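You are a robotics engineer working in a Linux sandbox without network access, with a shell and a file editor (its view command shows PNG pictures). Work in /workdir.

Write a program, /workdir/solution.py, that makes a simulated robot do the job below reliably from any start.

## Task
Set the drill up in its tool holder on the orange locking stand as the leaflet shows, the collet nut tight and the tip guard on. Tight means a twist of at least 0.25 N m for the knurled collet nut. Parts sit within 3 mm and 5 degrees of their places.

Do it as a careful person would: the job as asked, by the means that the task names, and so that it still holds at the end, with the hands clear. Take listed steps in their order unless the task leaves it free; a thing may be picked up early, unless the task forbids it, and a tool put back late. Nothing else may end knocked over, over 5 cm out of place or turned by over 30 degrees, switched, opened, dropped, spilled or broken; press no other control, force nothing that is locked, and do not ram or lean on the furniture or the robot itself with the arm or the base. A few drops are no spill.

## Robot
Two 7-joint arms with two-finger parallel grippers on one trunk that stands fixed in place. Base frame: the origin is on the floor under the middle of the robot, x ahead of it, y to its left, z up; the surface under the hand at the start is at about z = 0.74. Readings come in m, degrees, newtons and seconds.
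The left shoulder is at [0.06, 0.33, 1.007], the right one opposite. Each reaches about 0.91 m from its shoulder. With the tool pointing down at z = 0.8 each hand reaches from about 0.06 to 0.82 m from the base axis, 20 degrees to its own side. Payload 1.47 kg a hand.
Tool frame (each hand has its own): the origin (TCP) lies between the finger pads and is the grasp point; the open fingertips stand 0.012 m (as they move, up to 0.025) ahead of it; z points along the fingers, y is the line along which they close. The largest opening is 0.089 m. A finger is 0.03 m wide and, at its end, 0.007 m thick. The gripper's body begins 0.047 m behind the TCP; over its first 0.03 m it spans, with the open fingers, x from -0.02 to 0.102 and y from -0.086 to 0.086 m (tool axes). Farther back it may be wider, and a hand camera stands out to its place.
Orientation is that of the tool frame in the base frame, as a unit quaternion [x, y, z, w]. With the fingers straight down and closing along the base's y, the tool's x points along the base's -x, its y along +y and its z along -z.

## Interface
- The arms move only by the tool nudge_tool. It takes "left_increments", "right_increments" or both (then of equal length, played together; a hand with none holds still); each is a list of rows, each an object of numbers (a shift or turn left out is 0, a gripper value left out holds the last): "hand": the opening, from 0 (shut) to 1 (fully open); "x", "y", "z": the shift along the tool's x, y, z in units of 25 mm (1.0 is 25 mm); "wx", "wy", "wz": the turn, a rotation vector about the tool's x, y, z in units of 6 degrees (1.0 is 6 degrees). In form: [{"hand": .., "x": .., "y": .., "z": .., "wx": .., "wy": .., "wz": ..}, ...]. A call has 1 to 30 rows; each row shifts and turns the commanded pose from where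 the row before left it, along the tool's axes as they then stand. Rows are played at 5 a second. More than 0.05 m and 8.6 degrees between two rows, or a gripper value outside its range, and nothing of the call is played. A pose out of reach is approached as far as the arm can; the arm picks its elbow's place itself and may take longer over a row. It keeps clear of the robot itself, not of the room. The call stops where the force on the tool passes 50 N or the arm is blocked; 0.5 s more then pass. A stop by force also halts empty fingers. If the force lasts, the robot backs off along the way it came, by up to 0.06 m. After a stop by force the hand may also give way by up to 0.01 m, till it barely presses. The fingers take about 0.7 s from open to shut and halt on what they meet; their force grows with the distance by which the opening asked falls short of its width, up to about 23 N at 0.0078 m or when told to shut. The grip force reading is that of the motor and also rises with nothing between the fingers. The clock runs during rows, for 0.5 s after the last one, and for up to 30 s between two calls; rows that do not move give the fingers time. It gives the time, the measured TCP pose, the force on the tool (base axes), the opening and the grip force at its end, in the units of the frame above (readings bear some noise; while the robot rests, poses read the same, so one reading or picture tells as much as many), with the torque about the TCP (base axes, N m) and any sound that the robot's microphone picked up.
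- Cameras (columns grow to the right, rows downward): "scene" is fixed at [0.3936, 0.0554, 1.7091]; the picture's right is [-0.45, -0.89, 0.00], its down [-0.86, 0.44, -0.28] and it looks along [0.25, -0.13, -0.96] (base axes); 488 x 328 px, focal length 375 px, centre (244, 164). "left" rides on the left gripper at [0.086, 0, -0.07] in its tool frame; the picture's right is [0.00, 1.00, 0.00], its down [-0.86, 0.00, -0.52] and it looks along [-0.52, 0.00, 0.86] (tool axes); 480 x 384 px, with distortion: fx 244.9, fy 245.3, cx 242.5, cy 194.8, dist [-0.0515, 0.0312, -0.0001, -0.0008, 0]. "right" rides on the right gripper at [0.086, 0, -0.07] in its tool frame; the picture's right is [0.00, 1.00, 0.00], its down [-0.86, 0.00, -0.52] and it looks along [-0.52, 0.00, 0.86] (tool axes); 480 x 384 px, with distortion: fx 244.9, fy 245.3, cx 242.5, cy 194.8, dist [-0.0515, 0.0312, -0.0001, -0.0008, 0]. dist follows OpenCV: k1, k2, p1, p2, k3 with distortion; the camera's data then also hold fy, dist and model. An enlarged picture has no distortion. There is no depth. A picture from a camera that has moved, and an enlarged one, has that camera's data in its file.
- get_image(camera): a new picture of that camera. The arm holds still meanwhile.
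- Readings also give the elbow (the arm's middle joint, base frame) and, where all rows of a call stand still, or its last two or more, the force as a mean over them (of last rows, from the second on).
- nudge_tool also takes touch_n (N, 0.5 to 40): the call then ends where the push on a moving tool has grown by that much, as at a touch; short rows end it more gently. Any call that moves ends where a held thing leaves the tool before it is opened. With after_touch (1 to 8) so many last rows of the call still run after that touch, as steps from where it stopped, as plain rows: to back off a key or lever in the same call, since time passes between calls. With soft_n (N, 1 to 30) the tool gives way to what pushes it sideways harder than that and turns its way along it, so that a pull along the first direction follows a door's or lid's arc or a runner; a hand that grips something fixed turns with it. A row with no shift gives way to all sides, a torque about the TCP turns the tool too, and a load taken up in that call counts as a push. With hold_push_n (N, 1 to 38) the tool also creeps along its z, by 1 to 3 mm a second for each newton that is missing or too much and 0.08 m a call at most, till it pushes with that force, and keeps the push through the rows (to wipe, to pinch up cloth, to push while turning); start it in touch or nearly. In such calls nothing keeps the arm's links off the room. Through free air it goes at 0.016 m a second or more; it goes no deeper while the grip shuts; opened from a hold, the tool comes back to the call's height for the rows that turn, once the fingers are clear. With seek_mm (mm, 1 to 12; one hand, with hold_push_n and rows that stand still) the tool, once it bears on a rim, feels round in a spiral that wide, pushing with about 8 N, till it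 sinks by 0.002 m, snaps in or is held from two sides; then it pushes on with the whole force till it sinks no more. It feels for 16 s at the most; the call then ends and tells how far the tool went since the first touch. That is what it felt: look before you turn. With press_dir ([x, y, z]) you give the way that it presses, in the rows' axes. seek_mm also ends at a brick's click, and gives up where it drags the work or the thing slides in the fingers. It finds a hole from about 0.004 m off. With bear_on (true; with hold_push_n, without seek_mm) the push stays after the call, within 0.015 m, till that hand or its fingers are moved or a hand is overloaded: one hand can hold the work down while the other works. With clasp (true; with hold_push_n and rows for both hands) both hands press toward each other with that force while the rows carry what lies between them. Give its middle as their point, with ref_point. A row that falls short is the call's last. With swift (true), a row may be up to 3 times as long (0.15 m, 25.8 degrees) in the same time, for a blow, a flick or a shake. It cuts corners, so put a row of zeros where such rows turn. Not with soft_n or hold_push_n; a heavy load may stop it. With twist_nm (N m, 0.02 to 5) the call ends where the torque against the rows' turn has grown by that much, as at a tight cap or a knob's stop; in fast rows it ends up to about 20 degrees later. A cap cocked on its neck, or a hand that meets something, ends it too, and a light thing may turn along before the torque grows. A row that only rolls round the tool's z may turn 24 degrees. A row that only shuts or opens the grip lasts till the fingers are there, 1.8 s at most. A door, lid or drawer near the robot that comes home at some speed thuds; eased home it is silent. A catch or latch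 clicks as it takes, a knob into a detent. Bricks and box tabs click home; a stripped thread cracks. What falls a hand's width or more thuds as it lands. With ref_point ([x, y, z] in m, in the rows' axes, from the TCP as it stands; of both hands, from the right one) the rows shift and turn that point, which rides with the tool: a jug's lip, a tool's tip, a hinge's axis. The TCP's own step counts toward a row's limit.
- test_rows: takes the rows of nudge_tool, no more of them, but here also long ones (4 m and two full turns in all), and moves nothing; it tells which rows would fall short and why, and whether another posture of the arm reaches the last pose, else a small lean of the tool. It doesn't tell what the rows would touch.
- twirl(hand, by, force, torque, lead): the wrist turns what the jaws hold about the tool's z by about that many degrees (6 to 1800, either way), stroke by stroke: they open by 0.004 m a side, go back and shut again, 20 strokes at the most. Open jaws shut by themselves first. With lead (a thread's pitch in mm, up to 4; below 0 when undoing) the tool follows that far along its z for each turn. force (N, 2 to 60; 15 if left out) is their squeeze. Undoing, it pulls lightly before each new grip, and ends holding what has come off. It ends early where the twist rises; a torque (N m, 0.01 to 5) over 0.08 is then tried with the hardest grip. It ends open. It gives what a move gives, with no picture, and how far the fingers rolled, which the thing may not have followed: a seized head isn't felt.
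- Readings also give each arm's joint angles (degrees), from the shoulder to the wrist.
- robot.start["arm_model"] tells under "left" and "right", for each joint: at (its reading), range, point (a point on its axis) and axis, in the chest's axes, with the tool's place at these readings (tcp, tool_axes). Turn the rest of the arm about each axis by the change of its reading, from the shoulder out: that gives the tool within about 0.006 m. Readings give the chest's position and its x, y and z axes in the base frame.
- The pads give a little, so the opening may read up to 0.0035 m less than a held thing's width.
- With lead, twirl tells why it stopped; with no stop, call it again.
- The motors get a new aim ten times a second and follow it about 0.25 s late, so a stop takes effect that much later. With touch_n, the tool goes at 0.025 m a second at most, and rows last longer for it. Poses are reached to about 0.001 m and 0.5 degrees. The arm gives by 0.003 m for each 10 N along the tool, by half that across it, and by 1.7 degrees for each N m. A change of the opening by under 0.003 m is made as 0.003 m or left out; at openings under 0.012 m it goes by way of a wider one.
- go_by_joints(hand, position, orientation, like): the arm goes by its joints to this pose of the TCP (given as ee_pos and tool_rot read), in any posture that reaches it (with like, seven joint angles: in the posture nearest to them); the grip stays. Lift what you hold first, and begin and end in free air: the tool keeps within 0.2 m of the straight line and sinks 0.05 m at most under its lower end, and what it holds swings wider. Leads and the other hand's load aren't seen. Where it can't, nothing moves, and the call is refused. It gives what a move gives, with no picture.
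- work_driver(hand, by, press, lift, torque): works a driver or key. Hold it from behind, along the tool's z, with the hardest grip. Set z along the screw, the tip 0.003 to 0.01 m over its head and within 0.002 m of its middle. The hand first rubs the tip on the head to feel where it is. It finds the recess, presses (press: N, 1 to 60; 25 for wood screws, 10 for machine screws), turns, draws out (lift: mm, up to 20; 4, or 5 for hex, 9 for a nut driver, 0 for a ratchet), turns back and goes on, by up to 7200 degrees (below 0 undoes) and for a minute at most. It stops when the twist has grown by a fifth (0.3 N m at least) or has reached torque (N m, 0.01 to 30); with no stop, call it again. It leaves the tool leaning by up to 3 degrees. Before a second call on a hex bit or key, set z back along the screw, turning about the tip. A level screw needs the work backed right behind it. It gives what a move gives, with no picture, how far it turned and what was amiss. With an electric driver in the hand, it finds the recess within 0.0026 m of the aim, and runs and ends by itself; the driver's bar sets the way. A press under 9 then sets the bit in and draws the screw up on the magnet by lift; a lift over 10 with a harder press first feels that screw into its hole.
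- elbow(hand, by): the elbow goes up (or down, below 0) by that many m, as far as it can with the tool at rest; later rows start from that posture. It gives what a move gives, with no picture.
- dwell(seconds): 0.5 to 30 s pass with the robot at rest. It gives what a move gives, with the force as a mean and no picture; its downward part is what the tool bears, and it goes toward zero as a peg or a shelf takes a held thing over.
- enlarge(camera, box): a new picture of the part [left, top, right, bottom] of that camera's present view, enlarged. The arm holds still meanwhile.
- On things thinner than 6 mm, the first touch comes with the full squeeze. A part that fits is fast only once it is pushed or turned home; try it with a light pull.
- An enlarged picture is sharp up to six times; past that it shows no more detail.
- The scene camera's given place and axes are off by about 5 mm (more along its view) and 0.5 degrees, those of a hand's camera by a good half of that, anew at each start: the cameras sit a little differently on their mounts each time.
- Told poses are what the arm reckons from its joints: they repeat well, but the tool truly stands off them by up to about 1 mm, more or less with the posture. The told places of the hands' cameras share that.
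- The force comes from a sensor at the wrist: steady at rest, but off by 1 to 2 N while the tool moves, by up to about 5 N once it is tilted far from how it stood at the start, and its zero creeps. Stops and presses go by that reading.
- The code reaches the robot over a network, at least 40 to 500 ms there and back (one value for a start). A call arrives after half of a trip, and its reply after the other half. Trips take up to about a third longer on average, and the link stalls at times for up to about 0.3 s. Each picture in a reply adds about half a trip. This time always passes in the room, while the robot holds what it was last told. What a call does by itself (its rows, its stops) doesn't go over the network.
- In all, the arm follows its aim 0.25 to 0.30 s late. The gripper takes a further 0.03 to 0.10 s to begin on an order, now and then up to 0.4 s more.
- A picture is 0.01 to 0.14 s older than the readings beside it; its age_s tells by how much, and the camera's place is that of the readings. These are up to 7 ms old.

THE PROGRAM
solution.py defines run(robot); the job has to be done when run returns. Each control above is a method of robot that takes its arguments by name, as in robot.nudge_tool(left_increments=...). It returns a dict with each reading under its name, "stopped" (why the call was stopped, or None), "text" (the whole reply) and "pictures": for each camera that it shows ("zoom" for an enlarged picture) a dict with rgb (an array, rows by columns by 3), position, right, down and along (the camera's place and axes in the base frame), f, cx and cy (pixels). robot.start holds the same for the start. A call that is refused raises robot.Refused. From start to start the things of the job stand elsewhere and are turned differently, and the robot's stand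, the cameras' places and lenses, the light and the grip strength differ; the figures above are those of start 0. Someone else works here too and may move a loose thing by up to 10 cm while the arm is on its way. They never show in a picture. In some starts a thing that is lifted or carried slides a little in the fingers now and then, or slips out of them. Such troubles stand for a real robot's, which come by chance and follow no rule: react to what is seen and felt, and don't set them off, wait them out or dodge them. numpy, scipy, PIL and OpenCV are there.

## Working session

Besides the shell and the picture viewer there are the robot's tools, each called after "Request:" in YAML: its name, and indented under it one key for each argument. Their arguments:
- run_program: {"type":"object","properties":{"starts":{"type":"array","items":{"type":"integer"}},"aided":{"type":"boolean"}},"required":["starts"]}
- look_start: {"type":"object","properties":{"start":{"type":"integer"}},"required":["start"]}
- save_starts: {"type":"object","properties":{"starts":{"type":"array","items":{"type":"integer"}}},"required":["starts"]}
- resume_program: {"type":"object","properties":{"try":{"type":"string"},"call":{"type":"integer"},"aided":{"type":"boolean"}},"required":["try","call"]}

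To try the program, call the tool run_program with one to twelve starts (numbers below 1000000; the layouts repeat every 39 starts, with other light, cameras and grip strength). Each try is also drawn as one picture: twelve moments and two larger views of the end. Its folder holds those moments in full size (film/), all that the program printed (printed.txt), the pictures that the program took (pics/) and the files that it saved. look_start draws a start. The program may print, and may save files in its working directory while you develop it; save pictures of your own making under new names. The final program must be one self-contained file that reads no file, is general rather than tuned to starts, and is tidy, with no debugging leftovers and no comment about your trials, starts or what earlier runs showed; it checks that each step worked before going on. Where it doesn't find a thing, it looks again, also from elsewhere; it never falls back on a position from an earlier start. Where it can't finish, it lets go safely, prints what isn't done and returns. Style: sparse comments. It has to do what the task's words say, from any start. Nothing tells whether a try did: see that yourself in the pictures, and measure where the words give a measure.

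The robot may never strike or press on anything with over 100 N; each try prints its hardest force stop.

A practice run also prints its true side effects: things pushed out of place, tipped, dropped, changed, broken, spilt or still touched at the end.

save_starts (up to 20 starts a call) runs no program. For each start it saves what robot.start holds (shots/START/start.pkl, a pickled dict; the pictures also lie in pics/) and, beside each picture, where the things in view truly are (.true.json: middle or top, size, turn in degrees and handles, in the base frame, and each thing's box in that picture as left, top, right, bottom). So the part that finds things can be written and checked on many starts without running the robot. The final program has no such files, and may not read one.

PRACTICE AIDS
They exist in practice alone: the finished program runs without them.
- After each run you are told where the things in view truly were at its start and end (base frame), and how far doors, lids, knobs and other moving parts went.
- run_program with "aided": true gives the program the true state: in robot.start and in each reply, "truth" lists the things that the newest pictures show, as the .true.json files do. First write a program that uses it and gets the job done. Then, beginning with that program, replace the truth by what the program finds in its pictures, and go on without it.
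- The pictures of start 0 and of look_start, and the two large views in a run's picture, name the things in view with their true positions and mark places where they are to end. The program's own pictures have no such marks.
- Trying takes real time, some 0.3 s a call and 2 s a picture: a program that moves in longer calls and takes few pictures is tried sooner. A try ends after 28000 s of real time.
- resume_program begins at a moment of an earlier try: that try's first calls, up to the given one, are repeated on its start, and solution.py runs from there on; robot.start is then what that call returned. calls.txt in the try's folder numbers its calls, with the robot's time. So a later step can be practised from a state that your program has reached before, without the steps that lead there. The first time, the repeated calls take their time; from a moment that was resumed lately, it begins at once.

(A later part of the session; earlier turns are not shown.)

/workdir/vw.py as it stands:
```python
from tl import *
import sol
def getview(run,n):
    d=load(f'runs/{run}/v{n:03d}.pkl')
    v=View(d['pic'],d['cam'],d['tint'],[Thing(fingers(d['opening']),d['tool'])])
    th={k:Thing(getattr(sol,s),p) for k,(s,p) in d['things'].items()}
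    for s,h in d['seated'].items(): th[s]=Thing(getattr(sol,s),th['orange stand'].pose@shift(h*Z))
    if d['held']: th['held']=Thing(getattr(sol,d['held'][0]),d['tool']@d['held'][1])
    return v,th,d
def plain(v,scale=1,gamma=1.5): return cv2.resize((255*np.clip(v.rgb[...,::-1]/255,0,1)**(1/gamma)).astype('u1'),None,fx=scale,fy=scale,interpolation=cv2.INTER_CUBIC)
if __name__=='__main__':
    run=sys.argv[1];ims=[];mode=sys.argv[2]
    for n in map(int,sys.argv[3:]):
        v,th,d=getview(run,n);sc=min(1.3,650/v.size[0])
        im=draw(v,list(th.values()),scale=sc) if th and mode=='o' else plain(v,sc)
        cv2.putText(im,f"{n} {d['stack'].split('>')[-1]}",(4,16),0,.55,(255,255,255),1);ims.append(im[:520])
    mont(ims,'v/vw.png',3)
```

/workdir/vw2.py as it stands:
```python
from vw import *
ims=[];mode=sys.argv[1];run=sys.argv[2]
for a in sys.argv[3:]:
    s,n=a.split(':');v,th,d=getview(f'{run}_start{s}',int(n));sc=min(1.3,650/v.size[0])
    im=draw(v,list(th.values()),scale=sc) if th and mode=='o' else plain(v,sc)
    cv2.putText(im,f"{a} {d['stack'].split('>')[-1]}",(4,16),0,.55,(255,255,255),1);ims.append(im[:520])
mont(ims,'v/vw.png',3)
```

```bash
cd /workdir && for s in 251 234 249; do echo == $s; grep -E "TROUBLE|WALL|ROOM|FIND (drill D|tip)|EXAMINE" runs/024_start$s/log.txt | cut -c1-180 | sed -n 1,42p; done; python3 vw2.py o 024 253:9 235:34 235:36 253:19 253:31 253:33
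```

```text
== 251
[18 t15] FIND tip guard GUARD [681.4 102.5 764. ] ax [  0   0 100] TRUTH err [ 1.4 -2.5  0. ] tilt 0 est 0.0 2.0s
[18 t15] WALL drill orange stand 0 target [633.6 117.6 745.9]
[24 t54] EXAMINE 5 DRILL [641.6 -23.3 786.5] ax [  0   0 100] TRUTH err [1.6 1.7 0.5] tilt 0 est 0.0 d [1.1 4.9 0. ] 0deg q0.54 0s
[41 t84] EXAMINE 6 DRILL [664.4 118.3 745.9] ax [  -2 -100    0] TRUTH err [ 2.4  1.3 -0.1] tilt 90 est 90.0 d [0.8 0.7 0. ] 1deg q0.31 2s
[67 t110] FIND drill DRILL [636.8 113.6 745.9] ax [   2 -100    0] TRUTH err [ 1.8 -3.4 -0.1] tilt 90 est 90.0 5.0s
[67 t110] WALL placed {'name': 'drill bit', 'centre': [0.635, 0.117, 0.746], 'size': [0.012, 0.012, 0.085], 'yaw': 1.0, 'tilt': 90, 'foot_top_z': [0.738, 0.754]}
[67 t110] ROOM left cost 8.6 [639.3  53.2 769.9] z [   0.   -0. -100.] x [96. 28.  0.] stroke [ 26.2 106.8   0. ]
[73 t127] EXAMINE 9 DRILL [636.6 117.2 745.9] ax [   2 -100    0] TRUTH err [ 1.6  0.2 -0.1] tilt 90 est 90.0 d [-0.2  3.6  0. ] 0deg q0.49 1s
[73 t127] ROOM left cost 15.4 [634.6  63.9 772.6] z [-26.5 -45.  -85.3] x [ 88.9  22.8 -39.7] stroke [ 26.1 106.9   0. ]
[77 t134] EXAMINE 10 DRILL [637.4 117.7 745.9] ax [   3 -100    0] TRUTH err [ 2.4  0.7 -0.1] tilt 90 est 90.0 d [0.7 0.4 0. ] 0deg q0.46 4s
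[77 t134] ROOM left cost 13.5 [637.6  51.9 769.9] z [   0.   -0. -100.] x [ 72.7 -68.6   0. ] stroke [ 25.4 107.    0. ]
[81 t142] EXAMINE 11 DRILL [637.1 116.9 745.9] ax [   2 -100    0] TRUTH err [ 2.1 -0.1 -0.1] tilt 90 est 90.0 d [-0.3 -0.8 -0. ] 1deg q0.52 4s
[81 t142] ROOM left cost 11.5 [636.5  51.1 769.9] z [   0.   -0. -100.] x [ 71.9 -69.5   0. ] stroke [ 26.7 106.7   0. ]
[107 t179] FIND drill DRILL [673.8 169.4 745.9] ax [ 70 -71   0] TRUTH err [ 4.8  1.4 -0.1] tilt 90 est 90.0 4.7s
[113 t195] EXAMINE 14 DRILL [670.9 168.2 745.9] ax [ 72 -69   0] TRUTH err [ 1.9  0.2 -0.1] tilt 90 est 90.0 d [-2.9 -1.1  0. ] 2deg q0.48 3s
[118 t206] WALL result True
[122 t216] WALL drill drill rack 180 target [614.8 -26.3 745.9]
[125 t222] EXAMINE 15 DRILL [ 401.1 -179.4  745.9] ax [ 16 -99   0] TRUTH err [ 2.1 -0.4 -0.1] tilt 90 est 90.0 d [1.1 0.6 0. ] 1deg q0.46 3s
[130 t231] TROUBLE take>lift the drill left the fingers
[147 t241] FIND drill DRILL [ 407.9 -179.2  745.9] ax [ 18 -98   0] TRUTH err [ 2.9 -3.2 -0.1] tilt 90 est 90.0 6.9s
[147 t241] WALL tip guard orange stand 0 target [638.2 173.  750.5]
[155 t283] EXAMINE 18 GUARD [681.6 106.1 764. ] ax [  0   0 100] TRUTH err [0.6 2.1 0. ] tilt 0 est 0.0 d [-0.9  0.5  0. ] 0deg q0.65 0s
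[170 t313] EXAMINE 19 GUARD [660.6 171.2 750.5] ax [   5 -100   -5] TRUTH err [1.6 0.2 0.5] tilt 93 est 92.6 d [-7.6 -1.9  0. ] 3deg q0.58 8s
[197 t343] FIND tip guard GUARD [641.6 171.6 750.5] ax [   4 -100   -5] TRUTH err [4.6 1.6 0.5] tilt 93 est 92.6 13.8s
[197 t343] WALL placed {'name': 'tip guard', 'centre': [0.637, 0.17, 0.75], 'size': [0.023, 0.023, 0.048], 'yaw': -168.0, 'tilt': 93, 'foot_top_z': [0.735, 0.765]}
[197 t343] ROOM left cost 1.7 [657.3 126.3 771. ] z [-16.9   3.9 -98.5] x [ 96.  -21.9 -17.4] stroke [ 24.4 107.3   0. ]
[203 t362] EXAMINE 22 GUARD [639.7 170.5 750.5] ax [   5 -100   -5] TRUTH err [2.7 0.5 0.5] tilt 93 est 92.6 d [-2.  -1.1  0. ] 0deg q0.57 2s
[203 t362] ROOM left cost 1.1 [655.7 125.3 771. ] z [-17.    3.7 -98.5] x [ 96.2 -21.1 -17.4] stroke [ 23.5 107.5   0. ]
[229 t398] FIND tip guard GUARD [639.  215.  750.5] ax [ 30 -95  -5] TRUTH err [4.  1.  0.5] tilt 93 est 92.6 12.2s
[229 t398] ROOM left cost 1.2 [630.8 263.7 772.5] z [  -0.   -0. -100.] x [  3.9 -99.9   0. ] stroke [ 42.7 -67.7   0. ]
[234 t417] EXAMINE 25 GUARD [636.5 214.4 750.5] ax [ 30 -95  -5] TRUTH err [1.5 0.4 0.5] tilt 93 est 92.6 d [-2.5 -0.6  0. ] 0deg q0.57 4s
[234 t417] ROOM left cost 0.9 [628.2 263.1 775.5] z [  -0.   -0. -100.] x [  4.1 -99.9   0. ] stroke [ 42.8 -67.6   0. ]
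[259 t450] FIND tip guard GUARD [645.2 169.4 750.5] ax [-35 -93  -5] TRUTH err [5.2 1.4 0.5] tilt 93 est 92.6 8.8s
[265 t467] EXAMINE 28 GUARD [641.7 167.9 750.5] ax [-36 -93  -5] TRUTH err [ 1.7 -0.1  0.5] tilt 93 est 92.6 d [-3.5 -1.5  0. ] 0deg q0.54 5s
[272 t480] TROUBLE rearrange>take the fingers shut to 23 mm on the tip guard
[275 t484] EXAMINE 29 GUARD [642.3 168.1 750.5] ax [-36 -93  -5] TRUTH err [1.3 0.1 0.5] tilt 93 est 92.6 d [0.6 0.2 0. ] 0deg q0.52 5s
[281 t496] TROUBLE rearrange>take the fingers shut to 22 mm on the tip guard
[284 t500] EXAMINE 30 GUARD [642.3 166.8 750.5] ax [-37 -93  -5] TRUTH err [ 1.3 -0.2  0.5] tilt 93 est 92.6 d [ 0.  -1.3  0. ] 1deg q0.57 7s
[290 t512] TROUBLE rearrange>take the fingers shut to 23 mm on the tip guard
[296 t524] EXAMINE 31 GUARD [642.6 169.2 750.5] ax [-38 -92  -5] TRUTH err [1.6 2.2 0.5] tilt 93 est 92.6 d [0.3 2.3 0. ] 0deg q0.64 4s
[302 t535] TROUBLE rearrange>take the fingers shut to 23 mm on the tip guard
[305 t540] EXAMINE 32 GUARD [642.6 170.  750.5] ax [-36 -93  -5] TRUTH err [1.6 3.  0.5] tilt 93 est 92.6 d [-0.   0.8  0. ] 1deg q0.65 5s
== 234
[18 t14] FIND tip guard GUARD [560.2  -2.  764. ] ax [  0   0 100] TRUTH err [ 1.2 -0.   0. ] tilt 0 est 0.0 1.9s
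[18 t14] WALL drill orange stand 180 target [631.   54.8 745.9]
[24 t54] EXAMINE 5 DRILL [ 741.2 -123.1  786.5] ax [  0   0 100] TRUTH err [1.2 1.9 0.5] tilt 0 est 0.0 d [1.7 2.5 0. ] 0deg q0.56 0s
[40 t82] EXAMINE 6 DRILL [601.6  55.4 745.9] ax [ -1 100   0] TRUTH err [ 0.6 -0.6 -0.1] tilt 90 est 90.0 d [0.6 0.7 0. ] 0deg q0.45 3s
[65 t106] FIND drill DRILL [629.9  56.7 745.9] ax [ -1 100   0] TRUTH err [ 0.9 -0.3 -0.1] tilt 90 est 90.0 6.2s
[65 t106] WALL placed {'name': 'drill bit', 'centre': [0.629, 0.057, 0.746], 'size': [0.012, 0.012, 0.085], 'yaw': 1.0, 'tilt': 90, 'foot_top_z': [0.739, 0.753]}
[65 t106] ROOM right cost 6.6 [613.8  -1.5 766.9] z [ 41.9 -40.3 -81.4] x [ 39.6  88.7 -23.6] stroke [-29.3 106.    0. ]
[71 t124] EXAMINE 9 DRILL [629.1  56.4 745.9] ax [  0 100   0] TRUTH err [ 0.1 -0.6 -0.1] tilt 90 est 90.0 d [-0.8 -0.3  0. ] 1deg q0.45 2s
[71 t124] ROOM right cost 3.3 [612.3  -1.6 766.9] z [ 41.4 -40.8 -81.4] x [ 40.6  88.3 -23.6] stroke [-28.1 106.4   0. ]
[97 t156] FIND drill DRILL [629.3  72.3 745.9] ax [ -1 100   0] TRUTH err [ 1.3 -0.7 -0.1] tilt 90 est 90.0 3.4s
[97 t156] ROOM right cost 3.7 [614.5  10.2 767.1] z [ 40.2 -24.2 -88.3] x [ 33.   93.8 -10.7] stroke [-29.7 105.9   0. ]
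[102 t174] EXAMINE 12 DRILL [628.9  72.5 745.9] ax [ -1 100   0] TRUTH err [ 0.9 -0.5 -0.1] tilt 90 est 90.0 d [-0.4  0.2  0. ] 0deg q0.44 6s
[102 t174] ROOM right cost 3.0 [614.3  10.3 767.1] z [ 40.3 -24.1 -88.3] x [ 32.7  93.9 -10.7] stroke [-30.1 105.8   0. ]
[127 t208] FIND drill DRILL [629.7  93.  745.9] ax [ -1 100   0] TRUTH err [ 0.7 -0.  -0.1] tilt 90 est 90.0 4.4s
[132 t221] EXAMINE 15 DRILL [630.2  94.9 745.9] ax [ -7 100   0] TRUTH err [ 1.2  1.9 -0.1] tilt 90 est 90.0 d [0.5 1.9 0. ] 3deg q0.24 5s
[197 t275] FIND drill DRILL [632.9 141.5 745.9] ax [ -10 -100    0] TRUTH err [ 3.9 48.5 -0.1] tilt 90 est 90.0 55.6s
[203 t312] EXAMINE 24 DRILL [629.6  92.3 745.9] ax [ -5 100   0] TRUTH err [ 0.6 -0.7 -0.1] tilt 90 est 90.0 d [ -3.4 -49.2   0. ] 171deg q0.47 2s
[208 t322] EXAMINE 25 DRILL [630.   94.6 745.9] ax [ -7 100   0] TRUTH err [ 1.   1.6 -0.1] tilt 90 est 90.0 d [0.5 2.3 0. ] 1deg q0.25 4s
[273 t376] FIND drill DRILL [633.1 141.5 745.9] ax [-11 -99   0] TRUTH err [ 4.1 48.5 -0.1] tilt 90 est 90.0 28.1s
[279 t406] EXAMINE 34 DRILL [629.5  92.5 745.9] ax [ -5 100   0] TRUTH err [ 0.5 -0.5 -0.1] tilt 90 est 90.0 d [ -3.6 -49.1   0. ] 171deg q0.45 2s
[284 t416] EXAMINE 35 DRILL [630.3  94.9 745.9] ax [ -7 100   0] TRUTH err [ 1.3  1.9 -0.1] tilt 90 est 90.0 d [0.8 2.5 0. ] 1deg q0.24 5s
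[349 t467] FIND drill DRILL [864.7 -81.4 759.9] ax [ -7 100   0] TRUTH err [ 235.7 -174.4   13.9] tilt 90 est 90.0 14.7s
[356 t501] EXAMINE 44 DRILL [860.4 -83.2 759.9] ax [   5 -100    0] TRUTH err [ 231.4 -176.2   13.9] tilt 90 est 90.0 d [-4.3 -1.8  0. ] 179deg q0.18 1s
[422 t557] FIND drill DRILL [632.3 141.5 745.9] ax [  -8 -100    0] TRUTH err [ 3.3 48.5 -0.1] tilt 90 est 90.0 21.8s
[422 t557] TROUBLE rearrange>take>close_in the drill could not be made out
[428 t595] EXAMINE 53 DRILL [629.5  92.4 745.9] ax [ -5 100   0] TRUTH err [ 0.5 -0.6 -0.1] tilt 90 est 90.0 d [ -2.8 -49.1   0. ] 173deg q0.46 3s
[433 t607] EXAMINE 54 DRILL [630.3  94.7 745.9] ax [ -7 100   0] TRUTH err [ 1.3  1.7 -0.1] tilt 90 est 90.0 d [0.7 2.3 0. ] 1deg q0.24 2s
[498 t668] FIND drill DRILL [633.5 141.7 745.9] ax [-12 -99   0] TRUTH err [ 4.5 48.7 -0.1] tilt 90 est 90.0 20.0s
[504 t706] EXAMINE 63 DRILL [629.1  92.5 745.9] ax [  0 100   0] TRUTH err [ 0.1 -0.5 -0.1] tilt 90 est 90.0 d [ -4.4 -49.2   0. ] 173deg q0.48 1s
[509 t717] EXAMINE 64 DRILL [630.3  94.8 745.9] ax [ -7 100   0] TRUTH err [ 1.3  1.8 -0.1] tilt 90 est 90.0 d [1.2 2.3 0. ] 4deg q0.24 1s
[574 t774] FIND drill DRILL [629.8 142.6 745.9] ax [  -2 -100    0] TRUTH err [ 0.8 49.6 -0.1] tilt 90 est 90.0 21.6s
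[580 t812] EXAMINE 73 DRILL [629.6  92.  745.9] ax [ -5 100   0] TRUTH err [ 0.6 -1.  -0.1] tilt 90 est 90.0 d [ -0.2 -50.5   0. ] 176deg q0.45 1s
[580 t812] TROUBLE rearrange>take>close_in the drill could not be made out
[585 t823] EXAMINE 74 DRILL [628.8  96.5 747.2] ax [ -2 100   3] TRUTH err [-0.2  3.5  1.2] tilt 90 est 88.1 d [-0.8  4.5  1.3] 2deg q0.32 2s
[590 t834] WALL result True
[594 t845] WALL drill orange stand 180 target [627.9  76.2 745.9]
[597 t870] EXAMINE 75 DRILL [397.7 -19.  745.9] ax [ 79 -62   0] TRUTH err [ 0.7 -1.  -0.1] tilt 90 est 90.0 d [-2.3  1.   0. ] 2deg q0.35 2s
[612 t899] EXAMINE 76 DRILL [598.9  75.6 745.9] ax [ -4 100   0] TRUTH err [ 0.9  0.6 -0.1] tilt 90 est 90.0 d [ 1.1 -0.5  0. ] 2deg q0.35 2s
[637 t924] FIND drill DRILL [629.1  75.3 745.9] ax [  2 100   0] TRUTH err [ 1.1  0.3 -0.1] tilt 90 est 90.0 3.1s
[637 t924] WALL placed {'name': 'drill bit', 'centre': [0.628, 0.075, 0.746], 'size': [0.012, 0.012, 0.085], 'yaw': -180.0, 'tilt': 90, 'foot_top_z': [0.738, 0.754]}
[637 t924] ROOM right cost 2.8 [612.4  13.7 767.1] z [ 39.4 -25.4 -88.3] x [ 35.8  92.8 -10.7] stroke [-26.5 106.7   0. ]
[642 t942] EXAMINE 79 DRILL [631.7  75.  745.9] ax [ -1 100   0] TRUTH err [ 3.7  0.  -0.1] tilt 90 est 90.0 d [ 2.6 -0.3  0. ] 1deg q0.13 2s
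== 249
[18 t16] FIND tip guard GUARD [ 550.4 -227.9  764. ] ax [  0   0 100] TRUTH err [ 1.4 -0.9  0. ] tilt 0 est 0.0 1.7s
[18 t16] WALL drill drill rack 0 target [ 666.4 -253.3  745.9]
[24 t57] EXAMINE 5 DRILL [ 640.  -224.3  786.5] ax [  0   0 100] TRUTH err [-0.   0.7  0.5] tilt 0 est 0.0 d [-0.6  0.4  0. ] 0deg q0.59 0s
[39 t87] EXAMINE 6 DRILL [ 699.4 -254.4  755.8] ax [ 5 97 26] TRUTH err [ 4.4 -0.4  9.8] tilt 90 est 75.2 d [ 3.  -0.9  9.9] 180deg q0.34 1s
[43 t94] EXAMINE 7 DRILL [ 700.3 -246.   755.8] ax [ 1 97 26] TRUTH err [5.3 8.  9.8] tilt 90 est 75.2 d [0.9 8.4 0. ] 2deg q0.28 3s
[109 t153] FIND drill DRILL [ 696.  -243.2  745.9] ax [  1 100   0] TRUTH err [ 1.  10.8 -0.1] tilt 90 est 90.0 42.4s
[115 t191] EXAMINE 16 DRILL [ 699.4 -253.9  755.5] ax [ 4 97 25] TRUTH err [4.4 0.1 9.5] tilt 90 est 75.6 d [  3.4 -10.8   9.6] 15deg q0.34 3s
[119 t200] EXAMINE 17 DRILL [ 700.4 -246.1  755.5] ax [ 1 97 25] TRUTH err [5.4 7.9 9.5] tilt 90 est 75.6 d [1.  7.9 0. ] 2deg q0.28 3s
[185 t262] FIND drill DRILL [ 699.8 -266.8  745.9] ax [  1 100   0] TRUTH err [  4.8 -12.8  -0.1] tilt 90 est 90.0 51.7s
[191 t299] EXAMINE 26 DRILL [ 700.2 -247.8  755.5] ax [ 2 97 25] TRUTH err [5.2 6.2 9.5] tilt 90 est 75.6 d [ 0.4 19.   9.6] 14deg q0.30 2s
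[257 t358] FIND drill DRILL [ 687.5 -250.5  782.5] ax [  0   0 100] TRUTH err [-7.5  3.5 36.5] tilt 90 est 0.0 31.9s
[257 t358] TROUBLE close_in the drill could not be made out
[257 t358] WALL drill orange stand 0 target [530.1 -64.6 745.9]
[264 t401] EXAMINE 35 DRILL [ 695.1 -251.8  745.9] ax [  1 100   0] TRUTH err [ 0.1  2.2 -0.1] tilt 90 est 90.0 d [  7.6  -1.2 -36.6] 180deg q0.60 2s
[270 t409] EXAMINE 36 DRILL [ 697.5 -244.5  750.6] ax [ 0 99 12] TRUTH err [2.5 9.5 4.6] tilt 90 est 82.9 d [2.4 7.3 4.7] 7deg q0.36 3s
[276 t420] TROUBLE take the fingers shut to 0 mm on the drill
[276 t420] WALL tip guard orange stand 270 target [564.8  26.7 750.5]
[281 t455] EXAMINE 37 GUARD [ 548.9 -226.1  764. ] ax [  0   0 100] TRUTH err [-0.1  0.9  0. ] tilt 0 est 0.0 d [-1.5  1.9  0. ] 0deg q0.69 0s
[297 t486] EXAMINE 38 GUARD [563.4  62.5 750.5] ax [-100   -8   -5] TRUTH err [-1.6  0.5  0.5] tilt 93 est 92.6 d [-1.6  5.7  0. ] 5deg q0.62 7s
[301 t492] EXAMINE 39 GUARD [562.9  62.9 750.5] ax [-100   -8   -5] TRUTH err [-2.1  0.9  0.5] tilt 93 est 92.6 d [-0.4  0.4  0. ] 0deg q0.65 6s
[327 t521] FIND tip guard GUARD [572.1  25.6 750.5] ax [-100   -5   -5] TRUTH err [2.1 0.6 0.5] tilt 93 est 92.6 8.7s
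[327 t521] WALL placed {'name': 'tip guard', 'centre': [0.57, 0.025, 0.75], 'size': [0.023, 0.023, 0.048], 'yaw': 91.0, 'tilt': 93, 'foot_top_z': [0.733, 0.768]}
[327 t521] ROOM right cost 1.7 [616.4  38.7 775.5] z [   0.    0. -100.] x [20.6 97.9  0. ] stroke [-107.6   22.7    0. ]
[333 t542] EXAMINE 42 GUARD [571.1  26.9 750.5] ax [-100   -6   -5] TRUTH err [1.1 1.9 0.5] tilt 93 est 92.6 d [-1.1  1.3  0. ] 0deg q0.67 6s
[333 t542] ROOM right cost 0.9 [615.3  40.3 775.5] z [   0.    0. -100.] x [20. 98.  0.] stroke [-107.8   22.     0. ]
[359 t578] FIND tip guard GUARD [516.1  18.6 750.5] ax [-77 -64  -5] TRUTH err [ 2.1 -0.4  0.5] tilt 93 est 92.6 6.4s
[365 t596] EXAMINE 45 GUARD [513.9  18.2 750.5] ax [-76 -64  -5] TRUTH err [-0.1 -0.8  0.5] tilt 93 est 92.6 d [-2.1 -0.4  0. ] 0deg q0.62 6s
[370 t608] WALL result True
```

View /workdir/v/vw.png

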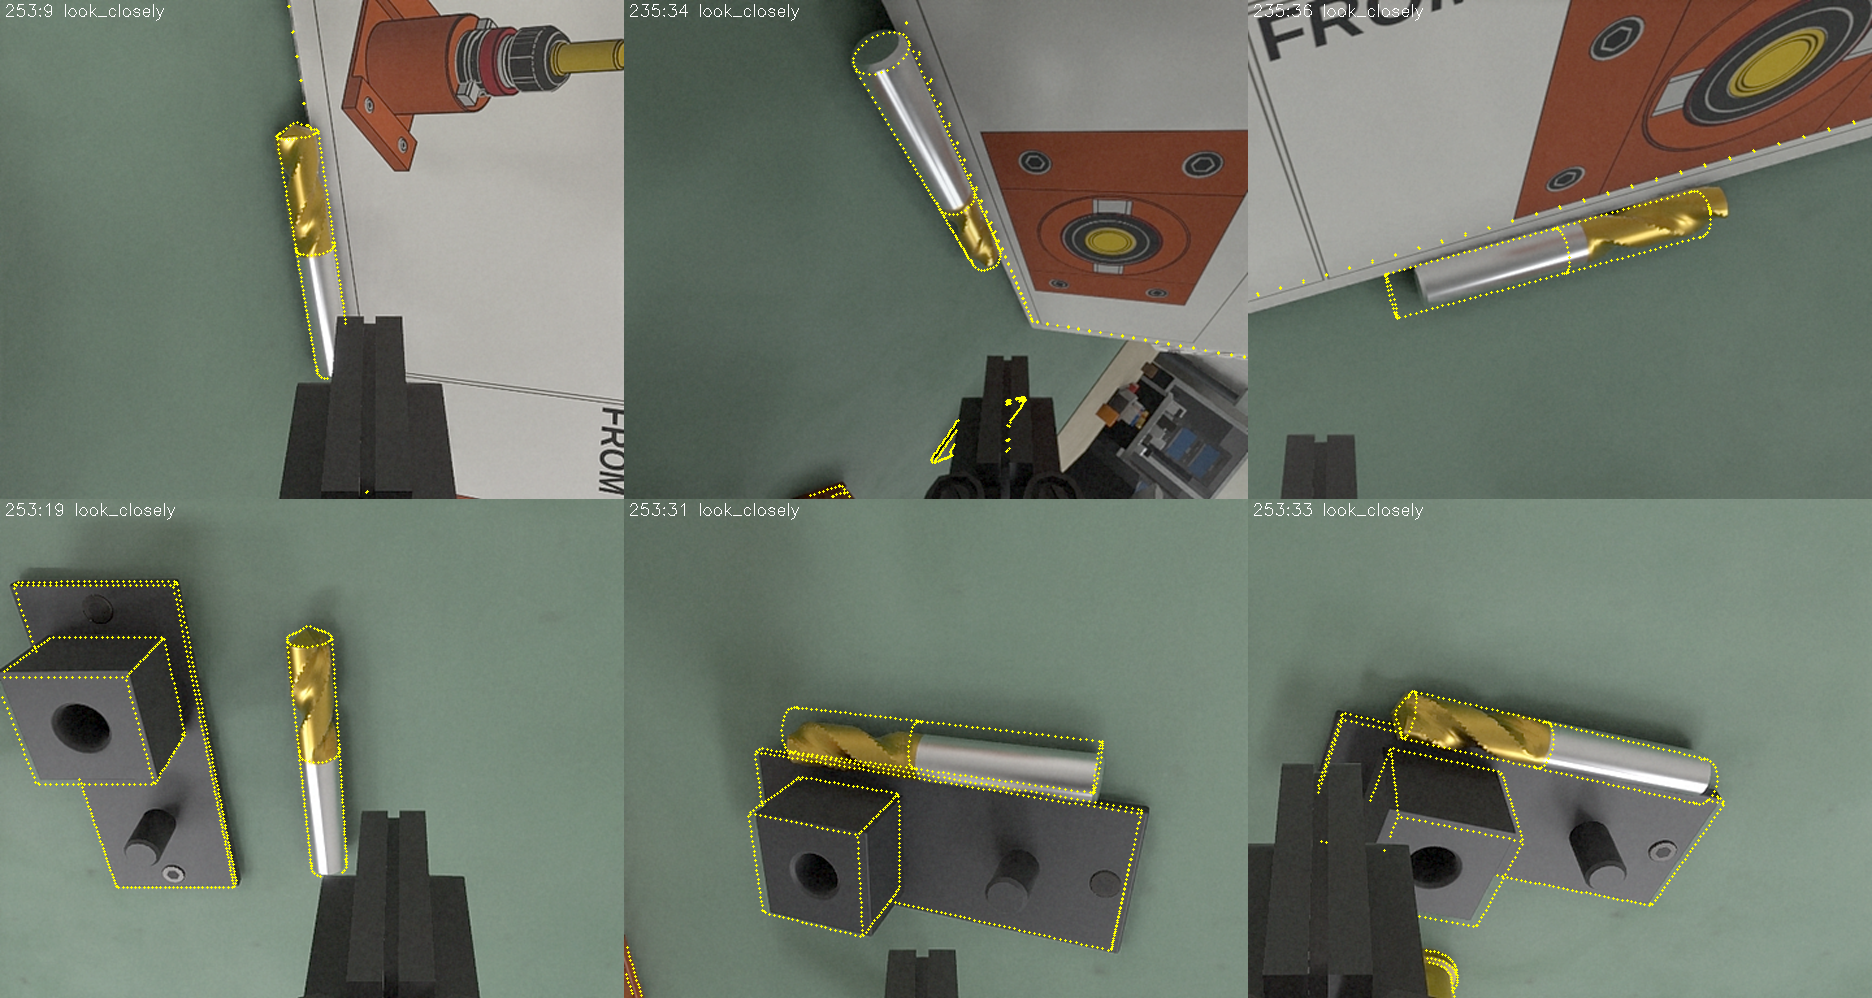

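```bash
cd /workdir; ls; wc -l src/*.py
```

```text
bench.py
bshow.py
build.py
crop.py
dbg.py
drop.py
ed.py
fake.py
fing.py
lg.sh
lib0.py
lq.sh
mont.py
pics
pk.py
pre.py
rims.py
runs
shots
sm.sh
sol.py
solution.py
src
src_012
src_014
src_018
src_020
src_021
src_023
st.py
start0
stop.py
t_c.py
t_col.py
t_det.py
t_dr.py
t_ex.py
t_hand.py
t_hd.py
t_hgt.py
t_leaf.py
t_mem.py
t_n2.py
t_n3.py
t_near.py
t_pad.py
t_plan.py
t_rank.py
t_ref.py
t_roll.py
t_search.py
t_srch.py
tl.py
v
vw.py
vw2.py
wall.py
x1.py
x2.py
   76 src/a_geometry.py
  215 src/b_shapes.py
  367 src/c_vision.py
  263 src/d_arm.py
  237 src/e_plan.py
  569 src/f_job.py
 1727 total
```

```bash
cd /workdir; cat src/a_geometry.py src/b_shapes.py
```

```text
"""Sets a drill up in its tool holder on the orange locking stand.

Lengths are in mm and angles in degrees; poses are 4x4 matrices in the base frame.
"""
import itertools
from dataclasses import dataclass, replace
from functools import lru_cache

import cv2
import numpy as np
from scipy import ndimage
from scipy.spatial.transform import Rotation

X, Y, Z = np.eye(3)
TABLE = 740.0
HANDS = ("left", "right")


# ---------------------------------------------------------------- geometry

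def unit(v):
    return v / np.maximum(np.linalg.norm(v, axis=-1, keepdims=True), 1e-9)


def shift(offset):
    offset = np.asarray(offset, float)
    pose = np.tile(np.eye(4), offset.shape[:-1] + (1, 1))
    pose[..., :3, 3] = offset
    return pose


def turn(axis, degrees):
    vector = np.radians(np.asarray(degrees, float))[..., None] * axis
    pose = np.tile(np.eye(4), vector.shape[:-1] + (1, 1))
    pose[..., :3, :3] = Rotation.from_rotvec(vector.reshape(-1, 3)).as_matrix().reshape(vector.shape + (3,))
    return pose


def turn_about(point, axis, degrees):
    return shift(point) @ turn(axis, degrees) @ shift(-np.asarray(point))


def halfway(a, b):
    pose = shift((a[:3, 3] + b[:3, 3]) / 2)
    pose[:3, :3] = Rotation.from_matrix([a[:3, :3], b[:3, :3]]).mean().as_matrix()
    return pose


def carry(pose, points):
    moved = np.atleast_2d(points) @ np.swapaxes(pose[..., :3, :3], -1, -2) + pose[..., None, :3, 3]
    return moved[..., 0, :] if np.ndim(points) == 1 else moved


def angle(a, b):
    return np.degrees(np.arccos(np.clip(np.sum(unit(a) * unit(b), -1), -1, 1)))


def rotation_between(a, b):
    return np.degrees(Rotation.from_matrix(a[:3, :3].T @ b[:3, :3]).magnitude())


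def steps(low, high, step):
    return np.linspace(low, high, int(np.ceil(abs(high - low) / step)) + 1)


def middles(count):
    return (np.arange(count) + 0.5) / count


def lattice(*axes):
    return np.stack(np.meshgrid(*axes, indexing="ij"), -1).reshape(-1, len(axes))


inverse = np.linalg.inv


# ---------------------------------------------------------------- shapes

ANY, OVER_TABLE, GREEN, ORANGE, RED, YELLOW, BLUE, DARK, STEEL, WHITE = range(10)


def box_distance(points, low, high):
    x, y, z = np.moveaxis(np.abs(points - (low + high) / 2) - (high - low) / 2, -1, 0)
    outside = np.sqrt(np.maximum(x, 0) ** 2 + np.maximum(y, 0) ** 2 + np.maximum(z, 0) ** 2)
    return outside + np.minimum(np.maximum(np.maximum(x, y), z), 0)


class Shape:
    """A solid of revolution about z, with boxes added to it and cut out of it.

    profile: (r, z, colour of the face that begins there), anticlockwise.
    boxes, cuts: (corner, opposite corner, colour). marks: polylines that show as edges.
    """
    CELL, MARGIN = 0.25, 60

    def __init__(self, profile=(), boxes=(), cuts=(), marks=()):
        self.profile = np.array(profile, float).reshape(-1, 3)
        self.boxes, self.cuts = ([(np.minimum(a, b), np.maximum(a, b), colour) for a, b, colour in listed]
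                                 for listed in (boxes, cuts))
        self.faces = [(a[:2], b[:2], int(a[2])) for a, b in zip(self.profile, np.roll(self.profile, -1, 0))
                      if a[0] or b[0]]
        self.lines = [pair for mark in marks for pair in zip(np.array(mark, float), np.array(mark[1:], float))]
        corners = [(s * r, s * r, z) for r, z, _ in self.profile for s in (-1, 1)]
        for low, high, colour in self.boxes:
            box = lattice(*zip(low, high))
            corners += list(box)
            if colour != ANY:
                self.lines += [(a, b) for a, b in itertools.combinations(box, 2) if np.count_nonzero(a - b) == 1]
        corners += [end for line in self.lines for end in line]
        self.low, self.high = np.min(corners, 0), np.max(corners, 0)
        self.corners = lattice(*zip(self.low, self.high))
        self.middle, self.length = (self.low + self.high) / 2, self.high[2] - self.low[2]
        self.radius = np.linalg.norm(self.high - self.middle)
        if self.faces:
            self._tabulate()

    def _tabulate(self):
        self.origin = np.array([0, self.profile[:, 1].min() - self.MARGIN])
        size = (self.profile[:, :2].max(0) + self.MARGIN - self.origin) / self.CELL
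        solid = np.zeros(size[::-1].astype(int), np.uint8)
        cv2.fillPoly(solid, [np.round((self.profile[:, :2] - self.origin) / self.CELL).astype(np.int32)], 1)
        inside, outside = (cv2.distanceTransform(m, cv2.DIST_L2, cv2.DIST_MASK_PRECISE) for m in (solid, 1 - solid))
        self.table = (outside - np.maximum(inside - 1, 0)) * self.CELL

    def distance(self, points):
        """Signed distance of points in the shape's own frame from its surface."""
        nearest = np.full(points.shape[:-1], 1e3)
        if self.faces:
            column = np.hypot(points[..., 0], points[..., 1]) / self.CELL + 0.5
            row = (points[..., 2] - self.origin[1]) / self.CELL + 0.5
            nearest = self.table[np.clip(row, 0, self.table.shape[0] - 1).astype(int),
                                 np.minimum(column, self.table.shape[1] - 1).astype(int)]
        for low, high, _ in self.cuts:
            nearest = np.maximum(nearest, -box_distance(points, low, high))
        for low, high, _ in self.boxes:
            nearest = np.minimum(nearest, box_distance(points, low, high))
        return nearest

    def edges(self, eye, spacing):
        """Points and directions of the rims, outlines and box edges as seen from eye."""
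        points, directions, lines = [], [], list(self.lines)
        for r, z, _ in self.profile[self.profile[:, 0] > 0]:
            phi = 2 * np.pi * middles(int(2 * np.pi * r / spacing) + 4)
            ring = np.stack([np.cos(phi), np.sin(phi), 0 * phi], -1)
            points.append(r * ring + z * Z)
            directions.append(np.cross(Z, ring))
        for a, b, _ in self.faces:
            across, up = b[1] - a[1], a[0] - b[0]
            reach, offset = across * np.hypot(eye[0], eye[1]), across * a[0] + up * (a[1] - eye[2])
            if across > 0 and abs(offset) < reach:
                for phi in np.arctan2(eye[1], eye[0]) + np.arccos(offset / reach) * np.array([-1, 1]):
                    lines.append([np.array([r * np.cos(phi), r * np.sin(phi), z]) for r, z in (a, b)])
        for a, b in lines:
            along = middles(int(np.linalg.norm(b - a) / spacing) + 1)[:, None]
            points.append(a + along * (b - a))
            directions.append(unit(b - a) + 0 * along)
        points, directions = np.vstack(points), np.vstack(directions)
        bare = np.abs(self.distance(points)) < 0.6 if self.faces or self.boxes else slice(None)
        return points[bare], directions[bare]

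    @lru_cache(maxsize=None)
    def skin(self, spacing):
        """Points, normals and colours spread over the surface."""
        patches = []
        for a, b, colour in self.faces:
            across, up = unit(np.array([b[1] - a[1], a[0] - b[0]]))
            for r, z in a + middles(int(np.linalg.norm(b - a) / spacing + 0.7) or 1)[:, None] * (b - a):
                phi = 2 * np.pi * middles(int(2 * np.pi * r / spacing) + 2)
                ring = np.stack([np.cos(phi), np.sin(phi), 0 * phi], -1)
                patches.append((r * ring + z * Z, across * ring + up * Z, colour))
        for (low, high, colour), axis, side in itertools.product(self.boxes, range(3), (0, 1)):
            spans = [a + (b - a) * middles(int((b - a) / spacing) + 1) for a, b in zip(low, high)]
            spans[axis] = [(low, high)[side][axis]]
            patches.append((lattice(*spans), np.eye(3)[axis] * (2 * side - 1), colour))
        points = np.vstack([p for p, _, _ in patches])
        normals = np.vstack([n + 0 * p for p, n, _ in patches])
        colours = np.concatenate([np.full(len(p), c) for p, _, c in patches])
        bare = np.abs(self.distance(points + normals) - 1) < 0.7
        return points[bare], normals[bare], colours[bare]


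@dataclass
class Thing:
    shape: Shape
    pose: np.ndarray

    @property
    def middle(self):
        return carry(self.pose, self.shape.middle)

    def distance(self, points):
        return self.shape.distance((points - self.pose[:3, 3]) @ self.pose[:3, :3])

    def moved(self, motion):
        return Thing(self.shape, motion @ self.pose)


def clearance(points, things, reach=60):
    """Distance of each point from the nearest of the things, up to about reach."""
    flat = points.reshape(-1, 3)
    nearest = np.full(len(flat), float(reach))
    for thing in things:
        corners = carry(thing.pose, thing.shape.corners)
        near = np.arange(len(flat))
        for axis, low, high in zip(range(3), corners.min(0) - reach, corners.max(0) + reach):
            along = flat[near, axis]
            near = near[(along > low) & (along < high)]
        if len(near):
            nearest[near] = np.minimum(nearest[near], thing.distance(flat[near]))
    return nearest.reshape(points.shape[:-1])


def in_sight(points, eye, things):
    along = np.concatenate([np.geomspace(1, 40, 22), np.arange(45, 220, 5)])
    rays = eye - points
    lengths = np.linalg.norm(rays, axis=1, keepdims=True)
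    probes = points[:, None] + unit(rays)[:, None] * np.minimum(along, lengths - 20)[..., None]
    return (clearance(probes, things, reach=1) > -0.4).all(1) & (points[:, 2] > TABLE - 5)


def mirrored(*boxes):
    flip = np.array([1, -1, 1])
    return [(np.array(a) * f, np.array(b) * f, colour) for a, b, colour in boxes for f in (1, flip)]


STAND = Shape([(0, 4, ANY), (34, 4, ORANGE), (34, 75.7, ORANGE), (32.7, 77, ORANGE), (16.5, 77, ANY), (9, 25, ANY),
               (0, 25, ANY)],
              [((-45, -65, 0), (45, 65, 4), ORANGE)]
              + mirrored(((-45, 37, 4), (45, 65, 14), ORANGE), ((-7.3, 18.5, 77), (7.3, 31.8, 86), STEEL)))
OTHER_STAND = Shape([(0, 4, ANY), (26, 4, BLUE), (26, 78, BLUE), (16.7, 78, ANY), (9, 25, ANY), (0, 25, ANY)],
                    [((-27.5, -41, 0), (27.5, 41, 4), BLUE)])
RACK = Shape(boxes=[((-21, -79, 0), (21, 30, 3), DARK), ((-15.5, -15.5, 3), (15.5, 15.5, 29), DARK),
                    ((-4.5, -54.5, 3), (4.5, -45.5, 20), ANY)])
LEAFLET = Shape(boxes=[((0, -210, 0), (0.5, 210, 297), WHITE), ((0.5, -209, 0), (175, 209, 296), ANY)])
HOLDER = Shape([(0, -71, DARK), (5.5, -71, DARK), (5.5, -66, DARK), (3.5, -64, DARK), (3.5, -53, DARK),
                (7, -53, DARK), (7, -48.4, ANY), (8.8, -48.4, STEEL), (15.9, 0, DARK), (23, 0, DARK),
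                (23, 9, DARK), (19, 11, DARK), (19, 13, DARK), (23, 15, DARK), (23, 20, DARK),
                (18, 20, STEEL), (18, 37, STEEL), (16, 37, STEEL), (16, 54, STEEL), (14.2, 54, ANY),
                (13.1, 52.8, ANY), (13.1, 26, ANY), (0, 26, ANY)],
               cuts=mirrored(((-8, 18, -1), (8, 30, 21), ANY)))
RING = Shape([(18.3, 0, RED), (22.6, 0, RED), (22.6, 12, RED), (18.3, 12, RED)])
COLLET = Shape([(6, 0, STEEL), (11.5, 0, ANY), (13, 3, STEEL), (13, 27, ANY), (11.5, 27, ANY), (11.5, 30, ANY),
                (13, 30, STEEL), (13, 35.7, STEEL), (10.6, 40, STEEL), (7.3, 40, ANY), (6.1, 38.5, ANY)])
DRILL = Shape([(0, 0, ANY), (6, 0, STEEL), (6, 45.5, YELLOW), (6, 81.5, YELLOW), (0, 85, ANY)])
NUT = Shape([(16.3, 0, DARK), (21.4, 0, DARK), (21.4, 18.5, DARK), (17, 26, DARK), (7, 26, DARK), (7, 22, DARK),
             (16.3, 22, DARK)])
GUARD = Shape([(7, 0, YELLOW), (11.5, 0, YELLOW), (11.5, 3, YELLOW), (9.5, 3, YELLOW), (9.5, 46.2, YELLOW),
               (8.4, 48, ANY), (0, 48, ANY), (0, 45, ANY), (7, 45, ANY)])


@dataclass(eq=False)
class Part:
    name: str
    shape: Shape
    seat: float       # height of its origin over the table once it is in place
    width: float
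    band: tuple       # the stretch of its axis where the pads can hold it
    push: float       # N
    fall: float = 0   # how far it may slide home by its own weight


PARTS = (Part("tool holder", HOLDER, 78, 46, (0, 20), 8),
         Part("marking ring", RING, 98, 45.5, (0, 12), 5, fall=2),
         Part("collet", COLLET, 104, 26, (3, 35), 5, fall=8),
         Part("drill", DRILL, 104, 12, (0, 80), 5),
         Part("collet nut", NUT, 128, 42.6, (0, 18), 4),
         Part("tip guard", GUARD, 148, 19, (5, 48), 4))
NUT_TRAVEL, NUT_LEAD, NUT_TORQUE = 6, 1.5, 0.4
KEY_HEIGHT = 9
LEAFLET_LEAN = 27


def grounded(shape, attitude):
    """The pose, turned as given, at which the shape touches the table below the base's origin."""
    points = carry(attitude, shape.skin(2)[0])
    return shift([*-carry(attitude, shape.middle)[:2], TABLE - points[:, 2].min()]) @ attitude


def lying(shape, pitch=0):
    return grounded(shape, turn(Y, 90 - pitch) @ turn(Z, 90))


def rests(shape):
    """The ways a part can lie on the table, the usual one first, each with the turns that differ."""
    turns = range(0, 360, 12 if shape.radius > 40 else 24)
    upright, inverted = ((grounded(shape, turn(X, flip)), [0]) for flip in (0, 180))
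    on_side = lying(shape, -2.6 * (shape is GUARD)), turns
    return {HOLDER: [on_side, (lying(shape, 13), turns)], DRILL: [on_side, upright],
            RING: [upright, on_side]}.get(shape, [upright, on_side, inverted])
```

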